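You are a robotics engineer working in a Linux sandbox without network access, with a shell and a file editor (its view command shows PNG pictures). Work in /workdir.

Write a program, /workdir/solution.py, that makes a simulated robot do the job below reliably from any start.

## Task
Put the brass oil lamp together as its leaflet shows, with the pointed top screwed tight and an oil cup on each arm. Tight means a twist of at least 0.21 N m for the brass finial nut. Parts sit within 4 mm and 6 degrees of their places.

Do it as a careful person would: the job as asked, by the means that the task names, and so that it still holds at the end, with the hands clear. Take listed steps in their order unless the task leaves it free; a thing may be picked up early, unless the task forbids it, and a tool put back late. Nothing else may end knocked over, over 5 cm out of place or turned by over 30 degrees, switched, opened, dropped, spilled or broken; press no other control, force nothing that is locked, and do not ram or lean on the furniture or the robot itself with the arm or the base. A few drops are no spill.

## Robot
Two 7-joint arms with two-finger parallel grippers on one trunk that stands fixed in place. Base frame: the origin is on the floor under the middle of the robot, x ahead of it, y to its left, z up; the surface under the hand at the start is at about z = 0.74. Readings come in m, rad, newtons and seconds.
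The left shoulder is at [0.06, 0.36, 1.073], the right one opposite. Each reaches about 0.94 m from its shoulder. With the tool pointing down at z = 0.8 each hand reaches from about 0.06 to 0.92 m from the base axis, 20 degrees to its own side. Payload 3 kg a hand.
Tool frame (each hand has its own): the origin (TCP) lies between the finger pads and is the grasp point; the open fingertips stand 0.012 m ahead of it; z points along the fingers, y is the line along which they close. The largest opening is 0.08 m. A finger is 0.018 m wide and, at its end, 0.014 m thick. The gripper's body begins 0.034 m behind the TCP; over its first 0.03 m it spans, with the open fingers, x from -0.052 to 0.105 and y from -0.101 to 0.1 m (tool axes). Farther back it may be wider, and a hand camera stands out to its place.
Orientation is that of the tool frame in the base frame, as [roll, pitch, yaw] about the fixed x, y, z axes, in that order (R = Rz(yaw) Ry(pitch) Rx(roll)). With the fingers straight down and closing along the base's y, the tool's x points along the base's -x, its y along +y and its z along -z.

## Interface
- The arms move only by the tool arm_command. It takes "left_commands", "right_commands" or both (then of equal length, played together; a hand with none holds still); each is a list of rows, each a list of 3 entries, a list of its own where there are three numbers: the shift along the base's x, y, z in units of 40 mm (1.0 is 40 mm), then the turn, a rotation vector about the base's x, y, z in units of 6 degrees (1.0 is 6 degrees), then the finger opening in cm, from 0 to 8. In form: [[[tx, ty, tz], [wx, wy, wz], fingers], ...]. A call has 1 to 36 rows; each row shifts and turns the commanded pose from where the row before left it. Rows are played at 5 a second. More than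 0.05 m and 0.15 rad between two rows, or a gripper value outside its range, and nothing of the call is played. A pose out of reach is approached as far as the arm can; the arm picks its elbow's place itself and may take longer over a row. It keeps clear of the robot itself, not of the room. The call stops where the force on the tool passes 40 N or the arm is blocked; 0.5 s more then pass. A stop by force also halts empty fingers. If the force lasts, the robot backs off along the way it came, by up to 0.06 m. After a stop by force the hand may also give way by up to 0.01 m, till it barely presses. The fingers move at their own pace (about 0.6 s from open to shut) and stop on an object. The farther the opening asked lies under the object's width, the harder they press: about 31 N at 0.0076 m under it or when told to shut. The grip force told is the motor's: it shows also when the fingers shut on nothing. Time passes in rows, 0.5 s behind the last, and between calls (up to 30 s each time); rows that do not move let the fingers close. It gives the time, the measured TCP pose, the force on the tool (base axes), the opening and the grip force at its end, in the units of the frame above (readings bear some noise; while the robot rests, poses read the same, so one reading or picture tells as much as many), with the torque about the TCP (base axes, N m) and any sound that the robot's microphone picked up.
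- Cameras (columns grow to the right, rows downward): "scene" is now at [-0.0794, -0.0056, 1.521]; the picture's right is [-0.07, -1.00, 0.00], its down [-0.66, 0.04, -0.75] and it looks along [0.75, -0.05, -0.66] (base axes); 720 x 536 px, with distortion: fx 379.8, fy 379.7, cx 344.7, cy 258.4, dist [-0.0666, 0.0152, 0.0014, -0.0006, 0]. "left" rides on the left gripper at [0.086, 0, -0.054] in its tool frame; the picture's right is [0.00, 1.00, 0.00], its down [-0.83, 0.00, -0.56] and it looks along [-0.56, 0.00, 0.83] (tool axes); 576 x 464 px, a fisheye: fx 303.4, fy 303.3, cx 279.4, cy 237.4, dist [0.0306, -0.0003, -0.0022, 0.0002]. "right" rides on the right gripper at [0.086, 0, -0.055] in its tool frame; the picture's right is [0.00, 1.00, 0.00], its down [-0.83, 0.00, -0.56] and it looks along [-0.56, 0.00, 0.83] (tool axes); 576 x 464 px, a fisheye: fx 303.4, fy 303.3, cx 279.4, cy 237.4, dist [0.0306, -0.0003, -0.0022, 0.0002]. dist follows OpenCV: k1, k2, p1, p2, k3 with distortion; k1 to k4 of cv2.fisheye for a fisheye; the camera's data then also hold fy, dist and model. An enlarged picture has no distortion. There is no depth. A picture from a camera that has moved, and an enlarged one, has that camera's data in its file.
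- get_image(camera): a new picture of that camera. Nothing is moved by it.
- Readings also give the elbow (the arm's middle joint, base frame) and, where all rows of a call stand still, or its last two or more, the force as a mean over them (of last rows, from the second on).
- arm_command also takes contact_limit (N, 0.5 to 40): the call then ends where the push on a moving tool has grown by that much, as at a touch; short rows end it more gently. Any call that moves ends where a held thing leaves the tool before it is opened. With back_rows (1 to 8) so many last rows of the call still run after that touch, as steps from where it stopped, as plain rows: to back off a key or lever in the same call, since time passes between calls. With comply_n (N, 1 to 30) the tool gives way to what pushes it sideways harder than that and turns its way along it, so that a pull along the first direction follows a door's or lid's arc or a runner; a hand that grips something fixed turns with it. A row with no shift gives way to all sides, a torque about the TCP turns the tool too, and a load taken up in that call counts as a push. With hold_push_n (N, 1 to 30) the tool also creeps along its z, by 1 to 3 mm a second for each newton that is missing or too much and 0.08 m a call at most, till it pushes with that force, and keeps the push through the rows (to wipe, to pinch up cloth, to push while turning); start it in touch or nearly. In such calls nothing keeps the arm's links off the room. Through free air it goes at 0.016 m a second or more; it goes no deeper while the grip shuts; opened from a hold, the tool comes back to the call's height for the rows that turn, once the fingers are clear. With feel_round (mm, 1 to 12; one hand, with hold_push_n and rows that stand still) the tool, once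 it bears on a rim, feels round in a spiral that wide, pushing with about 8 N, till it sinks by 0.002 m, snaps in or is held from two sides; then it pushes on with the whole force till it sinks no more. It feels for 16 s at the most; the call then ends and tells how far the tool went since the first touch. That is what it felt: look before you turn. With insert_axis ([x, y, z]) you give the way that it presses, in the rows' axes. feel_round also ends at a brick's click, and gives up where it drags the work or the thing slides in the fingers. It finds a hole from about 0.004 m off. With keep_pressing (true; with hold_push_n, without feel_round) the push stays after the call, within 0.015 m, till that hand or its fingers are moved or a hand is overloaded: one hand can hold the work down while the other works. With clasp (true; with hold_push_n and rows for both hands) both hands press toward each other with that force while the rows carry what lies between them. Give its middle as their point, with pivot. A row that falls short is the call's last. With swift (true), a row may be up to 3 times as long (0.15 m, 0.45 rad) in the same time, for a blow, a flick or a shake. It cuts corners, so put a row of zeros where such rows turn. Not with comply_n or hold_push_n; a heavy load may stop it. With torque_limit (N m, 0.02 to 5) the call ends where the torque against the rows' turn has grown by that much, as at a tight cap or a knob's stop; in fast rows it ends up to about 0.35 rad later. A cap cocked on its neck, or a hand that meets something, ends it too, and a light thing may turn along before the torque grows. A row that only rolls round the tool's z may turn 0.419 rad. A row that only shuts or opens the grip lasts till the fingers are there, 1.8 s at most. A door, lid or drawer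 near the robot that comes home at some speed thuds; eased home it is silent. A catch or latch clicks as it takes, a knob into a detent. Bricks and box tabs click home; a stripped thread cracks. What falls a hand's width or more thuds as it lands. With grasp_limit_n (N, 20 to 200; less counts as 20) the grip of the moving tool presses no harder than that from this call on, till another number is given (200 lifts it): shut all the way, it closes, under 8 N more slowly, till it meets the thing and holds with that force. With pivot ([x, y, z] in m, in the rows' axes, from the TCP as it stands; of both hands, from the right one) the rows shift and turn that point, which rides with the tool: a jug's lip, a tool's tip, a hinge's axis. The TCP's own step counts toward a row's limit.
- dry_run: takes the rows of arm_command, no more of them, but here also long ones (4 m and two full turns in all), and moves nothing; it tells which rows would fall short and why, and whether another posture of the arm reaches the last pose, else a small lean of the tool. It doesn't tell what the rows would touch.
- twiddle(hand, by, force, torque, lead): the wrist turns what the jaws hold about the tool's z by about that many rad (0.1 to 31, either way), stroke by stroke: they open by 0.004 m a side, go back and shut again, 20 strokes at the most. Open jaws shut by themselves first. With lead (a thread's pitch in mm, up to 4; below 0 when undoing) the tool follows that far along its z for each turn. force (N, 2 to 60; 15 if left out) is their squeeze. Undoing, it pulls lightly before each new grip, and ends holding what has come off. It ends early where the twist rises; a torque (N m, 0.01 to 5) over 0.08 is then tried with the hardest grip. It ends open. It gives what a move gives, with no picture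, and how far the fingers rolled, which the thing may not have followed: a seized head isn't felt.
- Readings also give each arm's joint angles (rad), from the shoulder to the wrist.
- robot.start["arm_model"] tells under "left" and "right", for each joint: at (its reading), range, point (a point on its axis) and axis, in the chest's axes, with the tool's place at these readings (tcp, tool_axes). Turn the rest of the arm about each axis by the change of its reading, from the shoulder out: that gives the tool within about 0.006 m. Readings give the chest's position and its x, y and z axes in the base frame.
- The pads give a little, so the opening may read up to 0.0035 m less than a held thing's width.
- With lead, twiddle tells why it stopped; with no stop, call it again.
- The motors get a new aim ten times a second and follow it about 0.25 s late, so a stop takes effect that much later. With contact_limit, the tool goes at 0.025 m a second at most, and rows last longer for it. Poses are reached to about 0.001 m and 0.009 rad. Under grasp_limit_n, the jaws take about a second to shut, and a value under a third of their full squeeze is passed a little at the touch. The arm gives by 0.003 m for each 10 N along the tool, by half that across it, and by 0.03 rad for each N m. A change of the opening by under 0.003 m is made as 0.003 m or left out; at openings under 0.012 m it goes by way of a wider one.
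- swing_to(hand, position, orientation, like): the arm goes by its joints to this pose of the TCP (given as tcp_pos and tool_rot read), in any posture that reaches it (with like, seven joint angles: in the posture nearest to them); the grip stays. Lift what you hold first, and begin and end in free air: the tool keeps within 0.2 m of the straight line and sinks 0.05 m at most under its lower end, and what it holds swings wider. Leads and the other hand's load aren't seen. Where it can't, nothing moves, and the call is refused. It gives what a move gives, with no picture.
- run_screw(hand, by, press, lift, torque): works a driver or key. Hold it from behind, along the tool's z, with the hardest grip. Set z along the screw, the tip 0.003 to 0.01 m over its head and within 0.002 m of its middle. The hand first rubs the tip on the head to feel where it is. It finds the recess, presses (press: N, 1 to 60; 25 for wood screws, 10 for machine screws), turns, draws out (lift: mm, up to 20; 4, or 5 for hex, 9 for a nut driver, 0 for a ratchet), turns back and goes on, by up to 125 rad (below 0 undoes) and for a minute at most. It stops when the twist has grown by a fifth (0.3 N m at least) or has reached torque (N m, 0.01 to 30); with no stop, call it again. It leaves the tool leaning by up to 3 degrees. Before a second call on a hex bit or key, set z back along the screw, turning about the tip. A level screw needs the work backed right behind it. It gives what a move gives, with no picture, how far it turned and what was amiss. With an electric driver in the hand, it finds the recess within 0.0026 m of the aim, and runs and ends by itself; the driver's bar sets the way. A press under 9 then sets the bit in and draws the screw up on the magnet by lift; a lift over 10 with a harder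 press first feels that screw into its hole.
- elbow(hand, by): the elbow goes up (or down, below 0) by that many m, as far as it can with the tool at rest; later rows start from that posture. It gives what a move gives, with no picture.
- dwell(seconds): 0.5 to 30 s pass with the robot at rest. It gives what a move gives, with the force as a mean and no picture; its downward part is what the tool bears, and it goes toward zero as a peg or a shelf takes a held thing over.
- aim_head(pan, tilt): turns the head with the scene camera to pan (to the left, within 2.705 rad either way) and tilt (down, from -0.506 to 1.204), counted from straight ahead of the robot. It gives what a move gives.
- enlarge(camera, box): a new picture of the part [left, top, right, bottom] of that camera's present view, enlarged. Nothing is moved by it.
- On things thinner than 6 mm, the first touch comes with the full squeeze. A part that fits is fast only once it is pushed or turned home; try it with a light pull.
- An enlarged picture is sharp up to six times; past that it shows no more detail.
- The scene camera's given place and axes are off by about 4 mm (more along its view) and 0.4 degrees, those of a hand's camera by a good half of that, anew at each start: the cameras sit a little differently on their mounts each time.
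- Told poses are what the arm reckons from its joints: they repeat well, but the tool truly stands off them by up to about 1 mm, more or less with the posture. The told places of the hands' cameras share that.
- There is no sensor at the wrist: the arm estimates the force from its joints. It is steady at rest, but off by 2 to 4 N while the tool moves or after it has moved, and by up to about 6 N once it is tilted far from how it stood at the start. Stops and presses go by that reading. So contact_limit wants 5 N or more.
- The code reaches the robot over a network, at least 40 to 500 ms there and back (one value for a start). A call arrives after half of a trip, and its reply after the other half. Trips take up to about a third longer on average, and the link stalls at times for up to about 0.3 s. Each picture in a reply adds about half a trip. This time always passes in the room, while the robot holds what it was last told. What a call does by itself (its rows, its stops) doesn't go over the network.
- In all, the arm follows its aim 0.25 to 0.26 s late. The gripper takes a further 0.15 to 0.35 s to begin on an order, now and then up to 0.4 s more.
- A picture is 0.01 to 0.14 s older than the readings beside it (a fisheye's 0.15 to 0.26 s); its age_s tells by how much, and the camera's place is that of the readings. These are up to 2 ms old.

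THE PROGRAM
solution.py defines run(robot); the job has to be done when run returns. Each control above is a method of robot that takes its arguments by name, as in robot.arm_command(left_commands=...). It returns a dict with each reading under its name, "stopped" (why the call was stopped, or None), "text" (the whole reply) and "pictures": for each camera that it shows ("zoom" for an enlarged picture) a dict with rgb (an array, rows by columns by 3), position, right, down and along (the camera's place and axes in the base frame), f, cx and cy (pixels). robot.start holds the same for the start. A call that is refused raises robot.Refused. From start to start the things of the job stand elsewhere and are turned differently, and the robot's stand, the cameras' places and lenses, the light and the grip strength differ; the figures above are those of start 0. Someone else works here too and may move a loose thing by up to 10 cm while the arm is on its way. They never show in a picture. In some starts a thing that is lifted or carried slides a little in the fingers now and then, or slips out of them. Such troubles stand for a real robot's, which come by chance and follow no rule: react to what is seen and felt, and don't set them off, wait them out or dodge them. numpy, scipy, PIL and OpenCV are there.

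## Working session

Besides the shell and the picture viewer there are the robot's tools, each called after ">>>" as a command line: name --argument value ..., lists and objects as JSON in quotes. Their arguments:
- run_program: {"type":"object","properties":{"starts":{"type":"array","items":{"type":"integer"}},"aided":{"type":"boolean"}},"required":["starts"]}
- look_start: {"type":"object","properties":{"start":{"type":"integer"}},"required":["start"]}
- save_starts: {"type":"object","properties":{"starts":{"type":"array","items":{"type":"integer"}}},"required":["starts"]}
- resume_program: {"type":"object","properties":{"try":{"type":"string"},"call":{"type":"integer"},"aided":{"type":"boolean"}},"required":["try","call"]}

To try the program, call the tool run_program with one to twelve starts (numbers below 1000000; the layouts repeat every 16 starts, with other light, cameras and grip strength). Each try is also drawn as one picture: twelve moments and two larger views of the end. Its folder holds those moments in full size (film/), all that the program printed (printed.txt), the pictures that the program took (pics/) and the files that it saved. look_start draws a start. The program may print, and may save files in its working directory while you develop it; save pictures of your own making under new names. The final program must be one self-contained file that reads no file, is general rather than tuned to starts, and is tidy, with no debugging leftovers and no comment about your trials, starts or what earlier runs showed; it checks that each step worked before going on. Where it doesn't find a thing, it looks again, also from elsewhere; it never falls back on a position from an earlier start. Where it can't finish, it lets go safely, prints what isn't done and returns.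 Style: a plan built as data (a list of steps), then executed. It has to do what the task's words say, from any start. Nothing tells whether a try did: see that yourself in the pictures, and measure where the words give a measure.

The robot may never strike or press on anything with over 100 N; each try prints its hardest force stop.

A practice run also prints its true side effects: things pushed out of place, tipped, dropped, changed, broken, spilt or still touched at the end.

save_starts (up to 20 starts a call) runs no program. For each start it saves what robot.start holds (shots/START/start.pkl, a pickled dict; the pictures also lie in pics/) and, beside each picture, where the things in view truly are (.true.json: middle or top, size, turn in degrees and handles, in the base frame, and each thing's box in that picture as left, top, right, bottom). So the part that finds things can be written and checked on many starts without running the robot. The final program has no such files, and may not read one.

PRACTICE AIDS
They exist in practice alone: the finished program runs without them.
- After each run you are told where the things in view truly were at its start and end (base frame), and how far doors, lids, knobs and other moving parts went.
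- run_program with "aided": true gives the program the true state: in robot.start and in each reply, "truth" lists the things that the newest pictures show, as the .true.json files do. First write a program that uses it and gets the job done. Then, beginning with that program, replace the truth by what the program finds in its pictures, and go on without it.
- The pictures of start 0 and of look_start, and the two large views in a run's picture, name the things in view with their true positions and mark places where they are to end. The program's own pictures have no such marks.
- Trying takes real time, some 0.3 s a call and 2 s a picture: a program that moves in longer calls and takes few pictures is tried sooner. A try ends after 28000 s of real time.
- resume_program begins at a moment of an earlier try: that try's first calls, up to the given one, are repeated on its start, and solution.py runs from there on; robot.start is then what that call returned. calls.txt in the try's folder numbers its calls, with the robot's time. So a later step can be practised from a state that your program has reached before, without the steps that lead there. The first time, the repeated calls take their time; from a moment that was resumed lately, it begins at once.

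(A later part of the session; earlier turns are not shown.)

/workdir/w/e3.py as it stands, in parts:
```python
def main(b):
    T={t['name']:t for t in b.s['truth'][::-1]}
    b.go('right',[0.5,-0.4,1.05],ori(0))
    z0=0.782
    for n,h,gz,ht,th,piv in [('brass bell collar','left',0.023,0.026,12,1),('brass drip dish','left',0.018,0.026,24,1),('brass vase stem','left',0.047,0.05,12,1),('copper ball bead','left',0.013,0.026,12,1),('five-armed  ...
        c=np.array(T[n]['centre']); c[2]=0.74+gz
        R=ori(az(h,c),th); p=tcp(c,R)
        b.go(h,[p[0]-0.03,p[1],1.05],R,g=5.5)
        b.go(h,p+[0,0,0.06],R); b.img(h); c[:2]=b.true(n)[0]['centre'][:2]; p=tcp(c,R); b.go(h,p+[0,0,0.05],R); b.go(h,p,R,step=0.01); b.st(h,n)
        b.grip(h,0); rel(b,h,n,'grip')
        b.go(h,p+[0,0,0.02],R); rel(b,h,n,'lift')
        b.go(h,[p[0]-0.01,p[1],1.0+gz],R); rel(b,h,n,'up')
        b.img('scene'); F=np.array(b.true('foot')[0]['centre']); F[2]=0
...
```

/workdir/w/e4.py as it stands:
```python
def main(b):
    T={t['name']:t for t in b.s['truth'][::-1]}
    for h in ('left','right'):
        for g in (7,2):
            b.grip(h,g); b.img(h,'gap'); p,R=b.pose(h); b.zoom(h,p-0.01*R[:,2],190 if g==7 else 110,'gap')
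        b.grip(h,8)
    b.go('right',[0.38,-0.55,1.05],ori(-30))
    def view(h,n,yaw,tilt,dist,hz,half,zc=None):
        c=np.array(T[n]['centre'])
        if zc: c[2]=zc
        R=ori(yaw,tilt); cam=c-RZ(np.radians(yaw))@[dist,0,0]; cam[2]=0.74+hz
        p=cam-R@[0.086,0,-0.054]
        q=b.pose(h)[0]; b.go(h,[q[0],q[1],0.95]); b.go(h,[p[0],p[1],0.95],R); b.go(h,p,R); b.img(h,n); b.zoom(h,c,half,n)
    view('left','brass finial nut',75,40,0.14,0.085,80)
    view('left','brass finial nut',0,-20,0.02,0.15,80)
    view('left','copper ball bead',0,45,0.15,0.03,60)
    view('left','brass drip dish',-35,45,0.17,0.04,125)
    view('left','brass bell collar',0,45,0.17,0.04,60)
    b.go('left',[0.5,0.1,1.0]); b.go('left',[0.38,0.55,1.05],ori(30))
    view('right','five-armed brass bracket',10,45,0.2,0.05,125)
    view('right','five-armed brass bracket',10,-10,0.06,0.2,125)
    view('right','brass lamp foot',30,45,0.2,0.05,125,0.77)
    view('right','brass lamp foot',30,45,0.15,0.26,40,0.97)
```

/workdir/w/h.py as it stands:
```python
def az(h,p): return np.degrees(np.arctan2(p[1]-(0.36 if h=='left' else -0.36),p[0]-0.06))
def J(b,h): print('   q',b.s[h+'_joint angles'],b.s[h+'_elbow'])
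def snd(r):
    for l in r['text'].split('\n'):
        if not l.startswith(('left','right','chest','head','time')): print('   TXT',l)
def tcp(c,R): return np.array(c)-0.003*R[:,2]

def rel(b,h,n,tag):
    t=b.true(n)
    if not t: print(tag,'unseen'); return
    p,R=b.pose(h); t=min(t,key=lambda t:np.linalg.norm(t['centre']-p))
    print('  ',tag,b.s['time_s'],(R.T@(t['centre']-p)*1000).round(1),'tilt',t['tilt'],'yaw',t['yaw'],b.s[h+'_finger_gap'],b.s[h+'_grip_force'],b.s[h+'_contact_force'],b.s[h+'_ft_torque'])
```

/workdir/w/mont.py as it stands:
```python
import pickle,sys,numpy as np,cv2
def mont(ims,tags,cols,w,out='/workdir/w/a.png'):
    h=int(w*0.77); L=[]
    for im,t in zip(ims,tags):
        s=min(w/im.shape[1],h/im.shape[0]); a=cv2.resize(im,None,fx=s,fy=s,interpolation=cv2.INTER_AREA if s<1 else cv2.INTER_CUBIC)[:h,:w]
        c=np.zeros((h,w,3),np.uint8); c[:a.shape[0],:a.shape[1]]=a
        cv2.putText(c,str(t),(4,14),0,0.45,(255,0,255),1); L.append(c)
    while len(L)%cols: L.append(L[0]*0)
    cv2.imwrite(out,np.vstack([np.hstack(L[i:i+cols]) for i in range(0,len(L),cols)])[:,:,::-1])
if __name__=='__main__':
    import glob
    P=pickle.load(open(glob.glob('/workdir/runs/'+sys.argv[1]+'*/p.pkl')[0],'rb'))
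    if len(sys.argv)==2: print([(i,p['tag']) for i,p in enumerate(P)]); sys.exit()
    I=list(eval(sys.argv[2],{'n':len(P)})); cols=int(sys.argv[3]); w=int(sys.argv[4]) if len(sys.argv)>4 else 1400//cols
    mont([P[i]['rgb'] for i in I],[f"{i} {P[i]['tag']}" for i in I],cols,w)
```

```bash
cd /workdir; mkdir -p w/src
cat > w/src/10_geometry.py <<'E'
"""Assemble the brass oil lamp as its leaflet shows.

The job is the list PLAN at the end of this file. Things are found by fitting their turned
shapes to the pictures; grasps and paths are chosen with a model of the arms and the room.
"""
import itertools
from dataclasses import dataclass

import cv2
import numpy as np
from scipy.ndimage import map_coordinates
from scipy.spatial import ConvexHull
from scipy.spatial.transform import Rotation

MM, DEG = 0.001, np.pi / 180
X, Y, Z = np.eye(3)
NOMINAL_TABLE_Z = 0.74


class Setback(Exception):
    """An action did not work out; the step it belongs to may be tried again."""


# ------------------------------------------------------------------ poses (4 x 4, also stacked)

def rot(vector):
    """The rotation matrices of rotation vectors."""
    vector = np.array(vector, float)
    return Rotation.from_rotvec(vector.reshape(-1, 3)).as_matrix().reshape(vector.shape + (3,))


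def rotvec(matrix):
    return Rotation.from_matrix(matrix.reshape(-1, 3, 3)).as_rotvec().reshape(matrix.shape[:-1])


def about(axis, angle):
    return rot(np.asarray(angle, float)[..., None] * axis)


def frame(place=(0, 0, 0), axes=np.eye(3)):
    place = np.asarray(place, float)
    pose = np.zeros(np.broadcast_shapes(place.shape[:-1], axes.shape[:-2]) + (4, 4))
    pose[..., :3, :3], pose[..., :3, 3], pose[..., 3, 3] = axes, place, 1
    return pose


def carry(pose, points):
    """Points given in a pose's frame, expressed in its parent frame."""
    points = np.asarray(points, float)
    if points.ndim == 1:
        return pose[..., :3, :3] @ points + pose[..., :3, 3]
    return points @ np.swapaxes(pose[..., :3, :3], -1, -2) + pose[..., None, :3, 3]


def shifted(pose, by):
    return frame(pose[..., :3, 3] + by, pose[..., :3, :3])


def turned(pose, turn, centre):
    """A pose turned by a rotation matrix about a fixed point."""
    return frame(centre, turn) @ frame(-np.asarray(centre)) @ pose


def length(vector):
    return np.linalg.norm(vector, axis=-1)


def unit(vector):
    return vector / np.maximum(length(vector), 1e-12)[..., None]


def between(a, b):
    """The shortest rotation vector that takes direction a to direction b."""
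    normal = np.cross(a, b)
    return unit(normal) * np.arctan2(length(normal), np.sum(a * b, -1))[..., None]


def wrap(angle):
    return (angle + np.pi) % (2 * np.pi) - np.pi


def grid(*values):
    return np.array(list(itertools.product(*values)), float)


inverse = np.linalg.inv


E
cat > w/src/20_shapes.py <<'E'
# ------------------------------------------------------------------ the lamp's parts

class Turned:
    """A solid of revolution; its outline runs (radius, height) in mm, outward, up and back."""

    CELL, MARGIN = 0.25 * MM, 20 * MM

    def __init__(self, outline, metal="brass"):
        self.outline, self.metal = np.array(outline, float) * MM, metal
        self.radius, self.height = self.outline.max(0)
        side = unit(np.roll(self.outline, -1, 0) - self.outline)
        self.normals = np.c_[side[:, 1], -side[:, 0]]
        self.corner = np.array([0, self.outline[:, 1].min() - self.MARGIN])
        columns, rows = ((self.outline.max(0) + self.MARGIN - self.corner) / self.CELL).astype(int)
        filled = np.zeros((rows, columns), np.uint8)
        cv2.fillPoly(filled, [np.int32(np.round((self.outline - self.corner) / self.CELL))], 1)
        self.field = self.CELL * (cv2.distanceTransform(1 - filled, cv2.DIST_L2, 5)
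                                  - cv2.distanceTransform(filled, cv2.DIST_L2, 5) + filled)

    def distance(self, points):
        """The distance of points from the surface, negative inside."""
        column = np.hypot(points[..., 0], points[..., 1]) / self.CELL + 0.5
        row = (points[..., 2] - self.corner[1]) / self.CELL + 0.5
        inner_row = np.clip(row, 0, self.field.shape[0] - 1)
        inner_column = np.minimum(column, self.field.shape[1] - 1)
        beyond = np.hypot(row - inner_row, column - inner_column) * self.CELL
        return self.field[inner_row.astype(int), inner_column.astype(int)] + beyond

    def edges(self, eye, spacing):
        """Rows of point, tangent, normal and 1 on a contour (0 on a crease) as seen from eye."""
        reach, bearing = np.hypot(eye[0], eye[1]), np.arctan2(eye[1], eye[0])
        rows = [np.zeros((0, 10))]

        def spun(flat, angle):
            r, z, angle = np.broadcast_arrays(flat[..., 0], flat[..., 1], angle)
            return np.c_[r * np.cos(angle), r * np.sin(angle), z]

        for start, end, before, after in zip(self.outline, np.roll(self.outline, -1, 0),
                                             np.roll(self.normals, 1, 0), self.normals):
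            (r, z), count = start, int(2 * np.pi * start[0] / spacing)
            angle = np.arange(count) * 2 * np.pi / max(count, 1)
            sight = np.c_[reach * np.cos(angle - bearing) - r, np.full(count, eye[2] - z)]
            first, second = sight @ before > 0, sight @ after > 0
            contour = (first != second) & (before[0] * after[1] > before[1] * after[0])
            keep = contour | (first & second & (before @ after < np.cos(40 * DEG)))
            rows.append(np.c_[spun(start, angle), spun(X, angle + np.pi / 2),
                              spun(unit(before + after), angle), contour][keep])
            grazing = after[0] * r - after[1] * (eye[2] - z)
            if abs(grazing) < after[0] * reach:
                count = max(1, round(length(end - start) / spacing))
                line = start + np.outer((np.arange(count) + 0.5) / count, end - start)
                for sign in (-1, 1):
                    angle = np.full(count, bearing + sign * np.arccos(grazing / (after[0] * reach)))
                    rows.append(np.c_[spun(line, angle), spun(unit(end - start), angle),
                                      spun(after, angle), np.ones(count)])
        return np.vstack(rows)


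class Shape:
    """A rigid body made of turned pieces, each with its pose in the body."""

    def __init__(self, pieces):
        self.pieces = list(pieces)

    def distance(self, points):
        return np.min([piece.distance(carry(inverse(at), points)) for piece, at in self.pieces], 0)

    def placed(self, pose):
        return [(piece, pose @ at) for piece, at in self.pieces]


class Kind(Shape):
    """One sort of part. It is gripped across its axis, at grip_z mm where it is width mm wide."""

    def __init__(self, name, body, grip_z, width, extra=(), symmetry=0, reversible=False):
        super().__init__([(body, frame())] + list(extra))
        self.name, self.metal, self.height = name, body.metal, body.height
        self.grip_z, self.width = grip_z * MM, width * MM
        self.symmetry, self.reversible = symmetry, reversible
        self.radius = max(piece.radius + length(at[:2, 3]) for piece, at in self.pieces)
        self.middle = Z * self.height / 2
        self.rests = self._rests(body) if self.radius < 40 * MM else [frame()]

    def _rests(self, body):
        """The poses in which the part can lie on a table at the origin, upright first."""
        rows, columns = np.nonzero(body.field <= 0)
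        mass_centre = np.array([0, np.average(rows, weights=columns) * body.CELL + body.corner[1]])
        hull = ConvexHull(np.vstack([body.outline, body.outline * [-1, 1]]))
        rests = [frame()]
        for ends, (across, up, offset) in zip(hull.points[hull.simplices], hull.equations):
            tilt = np.arctan2(abs(across), -up)
            span = np.sort((ends - mass_centre) @ [-up, across])
            steady = span[0] < -1.5 * MM and span[1] > 1.5 * MM
            repeated = across < -1e-6 or tilt < DEG or (self.reversible and tilt > 91 * DEG)
            if steady and not repeated:
                axes = about(Y, tilt)
                rests.append(frame([-(axes @ self.middle)[0], 0, -offset], axes))
        return rests


def bored(outline, metal="brass", countersunk=False):
    """A turned part with the bore for the rod, which is always countersunk below."""
    top = outline[-1][1]
    mouth = [(6.2, top), (4.5, top - 1.7)] if countersunk else [(4.5, top)]
    return Turned([(4.5, 1.7), (6.2, 0)] + outline + mouth, metal)


def bracket_arms():
    """The five curved arms of the bracket and the sockets at their ends."""
    socket = Turned([(4, 0), (9, 0), (9, 12), (5.7, 12), (4, 10.3)])
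    bends = np.array([(15, 0, 6), (27, 0, 6), (38, 0, 11.5), (47, 0, 6), (53, 0, 6)], float)
    arm = [(socket, frame(X * ARM_LENGTH))]
    for start, end in zip(bends, bends[1:]):
        span = length(end - start)
        arm.append((Turned([(0, 0), (3, 0), (3, span), (0, span)], "wire"),
                    frame(start * MM, rot(between(Z, end - start)))))
    return [(piece, spoke @ at) for spoke in SPOKES for piece, at in arm]


ARM_LENGTH = 62 * MM
SPOKES = frame(axes=about(Z, np.arange(5) * 72 * DEG))
THREAD_PITCH_MM = 1.25
ROD = Turned([(0, 42), (4, 42), (4, 237), (3, 238), (0, 238)], "steel")
FOOT = Kind("foot", Turned([(0, 0), (66, 0), (66, 4), (60, 6), (58, 11), (50, 16.5), (36, 22),
                            (27, 28), (22, 36), (26, 38), (26, 42), (0, 42)]),
            grip_z=215, width=8, extra=[(ROD, frame())])
COLLAR = Kind("bell collar", bored([(23, 0), (23, 4), (14.8, 11.2), (13.8, 14), (12, 26)]),
              grip_z=25, width=27)
DISH = Kind("drip dish", bored([(14, 0), (35, 1.5), (51, 5), (58, 13), (55.5, 13), (50, 7.5),
                                (35, 4), (13, 3), (13, 26)]), grip_z=19, width=26)
VASE = Kind("vase stem", bored([(16, 0), (16, 3), (11, 6.7), (14.5, 10.5), (17.3, 14.8), (18.5, 20),
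                                (17.6, 24.5), (14.5, 30.5), (11.7, 36), (10.3, 42), (10, 46),
                                (14, 48), (14, 50)]), grip_z=19, width=37)
BEAD = Kind("ball bead", bored([(11, 0), (16.3, 6.5), (17, 9), (17, 17), (16.3, 19.5), (11, 26)],
                               "copper", True), grip_z=12, width=34, reversible=True)
BRACKET = Kind("bracket", bored([(13, 0), (15.5, 4), (15.5, 8), (12.5, 13), (12, 24)]),
               grip_z=23, width=25, extra=bracket_arms(), symmetry=5)
REEL = Kind("reel stem", bored([(15, 0), (15, 3), (9.5, 8), (9.5, 24), (15, 29), (15, 32)],
                               "copper", True), grip_z=27, width=30, reversible=True)
FINIAL = Kind("finial", Turned([(0, 14), (4.2, 14), (4.2, 1.7), (6, 0), (12, 0), (15, 2.5), (15, 17),
                                (11, 17.5), (6, 21), (9, 25), (10.7, 29.5), (9.5, 34), (5.5, 41),
                                (2.7, 46), (0.4, 52), (0, 52)]), grip_z=18, width=30)
CUP = Kind("oil cup", Turned([(0, 0), (2.2, 0), (3.6, 2), (3.6, 11), (9, 11.3), (17, 16), (20.5, 20),
                              (21, 22), (21, 30), (19, 30), (18, 20), (0, 18)]), grip_z=24, width=42)
KINDS = [FOOT, COLLAR, DISH, VASE, BEAD, BRACKET, REEL, FINIAL, CUP]


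@dataclass(eq=False)
class Thing:
    """A part somewhere in the room, and the share of its outline that was seen there."""

    kind: Kind
    pose: np.ndarray
    support: float = 1.0

    @property
    def middle(self):
        return carry(self.pose, self.kind.middle)

    @property
    def upright(self):
        return self.pose[2, 2] > np.cos(12 * DEG)


E
cat > w/src/30_vision.py <<'E'
# ------------------------------------------------------------------ pictures

TABLE_COLOUR = np.array([0.55, 0.70, 1.0])


class View:
    """A picture with its camera. The camera's axes are right, down and along the view."""

    def __init__(self, rgb, camera, focal, centre, model=None, dist=None):
        self.rgb, self.camera = np.asarray(rgb, np.float32), camera
        self.focal, self.centre = np.array(focal, float), np.array(centre, float)
        self.model, self.dist = model, dist
        self.hider = None       # tells which points lie inside the hand that bears the camera
        self.layers = None      # yellowness, redness and brightness

    @classmethod
    def of(cls, picture):
        axes = rot(rotvec(np.c_[picture["right"], picture["down"], picture["along"]]))
        return cls(picture["rgb"], frame(picture["position"], axes),
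                   (picture["f"], picture.get("fy", picture["f"])), (picture["cx"], picture["cy"]),
                   picture.get("model"), picture.get("dist"))

    @property
    def eye(self):
        return self.camera[:3, 3]

    @property
    def size(self):
        return np.array(self.rgb.shape[1::-1])

    def project(self, points):
        local = (points - self.eye) @ self.camera[:3, :3]
        flat, depth = local[..., :2], local[..., 2:]
        if self.model == "fisheye":
            angle = np.arctan2(length(flat)[..., None], depth)
            flat = unit(flat) * angle * np.polyval([*self.dist[3::-1], 1], angle ** 2)
        else:
            flat = flat / np.maximum(depth, 1e-3)
            if self.dist is not None:
                square = np.sum(flat ** 2, -1, keepdims=True)
                k1, k2, p1, p2 = self.dist[:4]
                skew = 2 * (flat @ [p2, p1])[..., None]
                flat = flat * (1 + k1 * square + k2 * square ** 2 + skew) + square * [p2, p1]
        return flat * self.focal + self.centre

    def rays(self, pixels):
        """The directions of pixels, lens distortion aside."""
        flat = (pixels - self.centre) / self.focal
        depth = np.ones(flat.shape[:-1] + (1,))
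        if self.model == "fisheye":
            angle = length(flat)[..., None]
            flat, depth = unit(flat) * np.sin(angle), np.cos(angle)
        return unit(np.concatenate([flat, depth], -1) @ self.camera[:3, :3].T)

    def at_height(self, pixel, z):
        ray = self.rays(np.asarray(pixel, float))
        return self.eye + ray * (z - self.eye[2]) / min(ray[2], -1e-3)

    def shows(self, pixels):
        return np.all((pixels > 3) & (pixels < self.size - 4), -1)

    def pixel_size(self, point):
        """About how many metres a pixel spans at a point."""
        return length(point - self.eye) / self.focal[0]

    def colours(self, points):
        """The picture drawn onto a grid of points; black where it does not reach."""
        return cv2.remap(self.rgb, np.float32(self.project(points)), None, cv2.INTER_LINEAR)

    def redrawn(self, camera, focal, centre, size):
        """The picture as an ideal camera at the same place would have taken it."""
        view = View(np.zeros((size[1], size[0], 3)), camera, focal, centre)
        pixels = np.stack(np.meshgrid(np.arange(size[0]), np.arange(size[1])), -1)
        view.rgb = self.colours(self.eye + view.rays(pixels))
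        return view

    def table_colour(self):
        """The table's colour in this picture, or None if too little of the table is seen."""
        spots = grid(np.arange(0.56, 0.9, 0.01), np.arange(-0.4, 0.3, 0.01), [NOMINAL_TABLE_Z])
        colours = self.colours(spots[None])[0]
        colours = colours[colours.min(1) > 12]
        if len(colours) < 300:
            return None
        blueness = colours[:, 2] / colours[:, 0]
        return np.median(colours[blueness >= np.median(blueness)], 0)

    def balance(self, table_colour):
        """Take out the colour cast and the exposure, judging by the table."""
        self.rgb = self.rgb * np.float32(TABLE_COLOUR / table_colour)
        self.layers = layers_of(cv2.GaussianBlur(self.rgb, (0, 0), 0.6))
        return self

    def sample(self, pixels, blur=0):
        layers = cv2.GaussianBlur(self.layers, (0, 0), blur) if blur else self.layers
        where = [pixels[..., 1], pixels[..., 0]]
        return np.stack([map_coordinates(layers[..., k], where, order=1, mode="nearest")
                         for k in range(3)], -1)


def layers_of(rgb):
    red, green, blue = np.moveaxis(rgb, -1, 0)
    return np.stack([(green - blue) / (green + blue + 0.1), (red - green) / (red + green + 0.1),
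                     np.log(red + green + blue + 0.3)], -1)


E
cd w; cat src/*.py > lib.py; cat > t.py <<'E'
from lib import *
import pickle,glob
np.set_printoptions(precision=2,suppress=True)
for k in KINDS: print(k.name,[(round(np.degrees(np.arccos(r[2,2]))),round(r[2,3]*1e3,1)) for r in k.rests])
import matplotlib
E
python3 t.py; cat > t.py <<'E'
from lib import *
import pickle,glob
from mont import mont
np.set_printoptions(precision=2,suppress=True)
H=[];tags=[]
for f in sorted(glob.glob('../runs/012*/p.pkl')):
    P=pickle.load(open(f,'rb'))
    print(f[8:20],[View.of(p).table_colour()/View.of(p).table_colour()[2] for p in P])
    for p in P[1:]:
        v=View.of(p); v.balance(v.table_colour())
        g=np.stack(np.meshgrid(np.arange(.5,.95,.001),np.arange(-.55,.4,.001),[.75],indexing='ij'),-1)[:,:,0]
        L=layers_of(v.colours(g)).reshape(-1,3)
        h=np.histogram2d(L[:,1],L[:,0],[120,200],[[-.2,.4],[-.3,.7]])[0]
        im=np.repeat(np.uint8(np.clip(np.log1p(h)*45,0,255))[...,None],3,2)
        im[::20,:,2]=150; im[:,::20,2]=150; im[40,:,0]=200; im[:,60,0]=200
        H.append(im)
cv2.imwrite('a.png',cv2.resize(np.vstack([np.hstack(H[i:i+4]) for i in range(0,24,4)]),None,fx=1.3,fy=1.3)[:,:,::-1])
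E
python3 t.py
```

```text
foot [(0, np.float64(0.0))]
bell collar [(0, np.float64(0.0)), (180, np.float64(26.0)), (117, np.float64(22.4))]
drip dish [(0, np.float64(0.0))]
vase stem [(0, np.float64(0.0)), (99, np.float64(21.3)), (180, np.float64(50.0))]
ball bead [(0, np.float64(0.0)), (90, np.float64(17.0)), (51, np.float64(8.5))]
bracket [(0, np.float64(0.0))]
reel stem [(0, np.float64(0.0)), (90, np.float64(15.0))]
finial [(0, np.float64(0.0)), (108, np.float64(19.5))]
oil cup [(0, np.float64(0.0)), (180, np.float64(30.0)), (47, np.float64(1.6))]
012_start100 [array([0.58, 0.74, 1.  ], dtype=float32), array([0.58, 0.74, 1.  ], dtype=float32), array([0.58, 0.74, 1.  ], dtype=float32), array([0.55, 0.73, 1.  ], dtype=float32), array([0.51, 0.71, 1.  ], dtype=float32)]
012_start17/ [array([0.49, 0.69, 1.  ], dtype=float32), array([0.48, 0.69, 1.  ], dtype=float32), array([0.49, 0.69, 1.  ], dtype=float32), array([0.56, 0.73, 1.  ], dtype=float32), array([0.59, 0.75, 1.  ], dtype=float32)]
012_start18/ [array([0.75, 0.82, 1.  ], dtype=float32), array([0.74, 0.81, 1.  ], dtype=float32), array([0.75, 0.81, 1.  ], dtype=float32), array([0.59, 0.75, 1.  ], dtype=float32), array([0.53, 0.73, 1.  ], dtype=float32)]
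012_start28/ [array([0.57, 0.73, 1.  ], dtype=float32), array([0.57, 0.73, 1.  ], dtype=float32), array([0.57, 0.73, 1.  ], dtype=float32), array([0.52, 0.71, 1.  ], dtype=float32), array([0.53, 0.71, 1.  ], dtype=float32)]
012_start4/p [array([0.55, 0.72, 1.  ], dtype=float32), array([0.54, 0.72, 1.  ], dtype=float32), array([0.55, 0.72, 1.  ], dtype=float32), array([0.56, 0.74, 1.  ], dtype=float32), array([0.56, 0.73, 1.  ], dtype=float32)]
012_start7/p [array([0.55, 0.73, 1.  ], dtype=float32), array([0.56, 0.73, 1.  ], dtype=float32), array([0.55, 0.73, 1.  ], dtype=float32), array([0.55, 0.72, 1.  ], dtype=float32), array([0.57, 0.73, 1.  ], dtype=float32)]Traceback (most recent call last):
  File "/workdir/w/t.py", line 5, in <module>
    import matplotlib
ModuleNotFoundError: No module named 'matplotlib'
```

View /workdir/w/a.png

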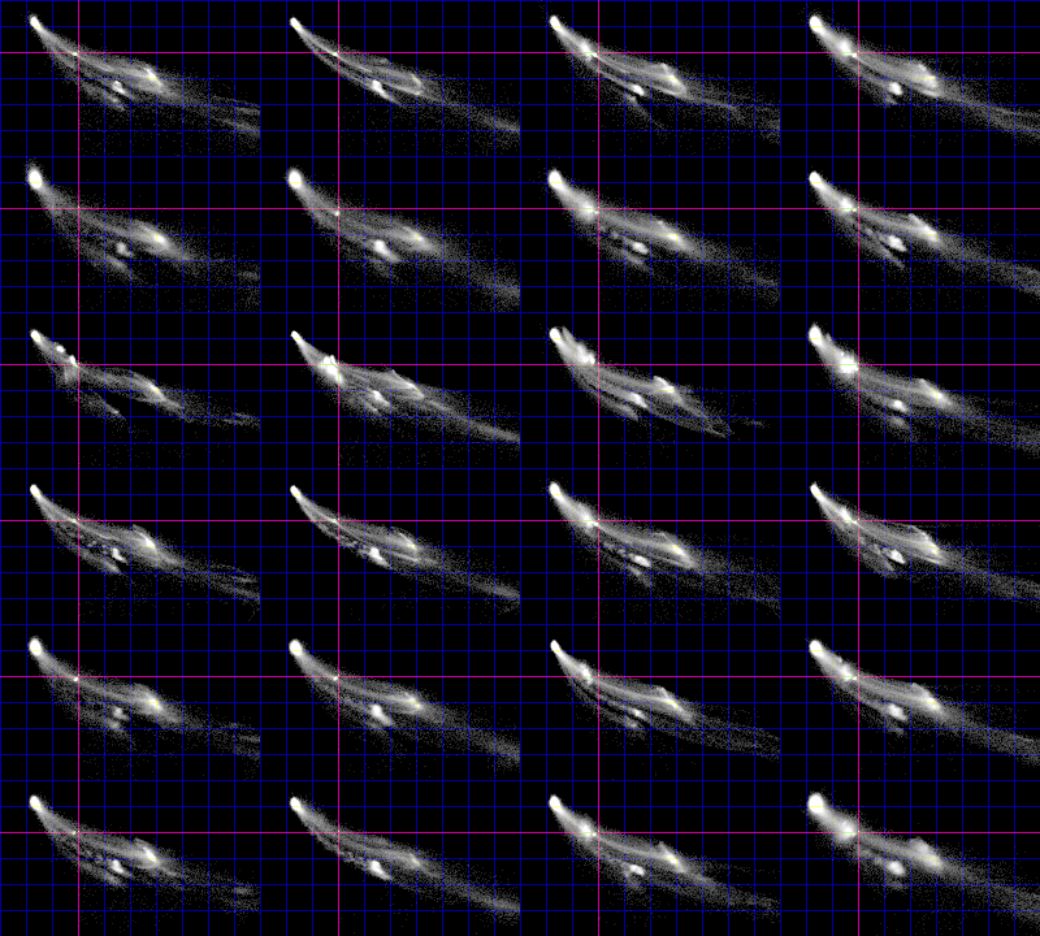

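```bash
cd /workdir && ls w w/src runs | head -100 && cat w/src/10_geometry.py
```

```text
runs:
002_start0
004_start0
005_start4
006_start12
007_start0
007_start12
008_start0
009_start0
010_start0
011_start0
012_start1003
012_start17
012_start18
012_start28
012_start4
012_start7

w:
a.png
base0.py
e1.py
e2.py
e3.py
e4.py
e5.py
e6.py
e7.py
h.py
lib.py
mont.py
rect.py
sc0.png
sc1.png
sc2.png
sc3.png
src
t.py
tr.py
z0.png
z1.png

w/src:
10_geometry.py
20_shapes.py
30_vision.py
"""Assemble the brass oil lamp as its leaflet shows.

The job is the list PLAN at the end of this file. Things are found by fitting their turned
shapes to the pictures; grasps and paths are chosen with a model of the arms and the room.
"""
import itertools
from dataclasses import dataclass

import cv2
import numpy as np
from scipy.ndimage import map_coordinates
from scipy.spatial import ConvexHull
from scipy.spatial.transform import Rotation

MM, DEG = 0.001, np.pi / 180
X, Y, Z = np.eye(3)
NOMINAL_TABLE_Z = 0.74


class Setback(Exception):
    """An action did not work out; the step it belongs to may be tried again."""


# ------------------------------------------------------------------ poses (4 x 4, also stacked)

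def rot(vector):
    """The rotation matrices of rotation vectors."""
    vector = np.array(vector, float)
    return Rotation.from_rotvec(vector.reshape(-1, 3)).as_matrix().reshape(vector.shape + (3,))


def rotvec(matrix):
    return Rotation.from_matrix(matrix.reshape(-1, 3, 3)).as_rotvec().reshape(matrix.shape[:-1])


def about(axis, angle):
    return rot(np.asarray(angle, float)[..., None] * axis)


def frame(place=(0, 0, 0), axes=np.eye(3)):
    place = np.asarray(place, float)
    pose = np.zeros(np.broadcast_shapes(place.shape[:-1], axes.shape[:-2]) + (4, 4))
    pose[..., :3, :3], pose[..., :3, 3], pose[..., 3, 3] = axes, place, 1
    return pose


def carry(pose, points):
    """Points given in a pose's frame, expressed in its parent frame."""
    points = np.asarray(points, float)
    if points.ndim == 1:
        return pose[..., :3, :3] @ points + pose[..., :3, 3]
    return points @ np.swapaxes(pose[..., :3, :3], -1, -2) + pose[..., None, :3, 3]


def shifted(pose, by):
    return frame(pose[..., :3, 3] + by, pose[..., :3, :3])


def turned(pose, turn, centre):
    """A pose turned by a rotation matrix about a fixed point."""
    return frame(centre, turn) @ frame(-np.asarray(centre)) @ pose


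def length(vector):
    return np.linalg.norm(vector, axis=-1)


def unit(vector):
    return vector / np.maximum(length(vector), 1e-12)[..., None]


def between(a, b):
    """The shortest rotation vector that takes direction a to direction b."""
    normal = np.cross(a, b)
    return unit(normal) * np.arctan2(length(normal), np.sum(a * b, -1))[..., None]


def wrap(angle):
    return (angle + np.pi) % (2 * np.pi) - np.pi


def grid(*values):
    return np.array(list(itertools.product(*values)), float)


inverse = np.linalg.inv
```

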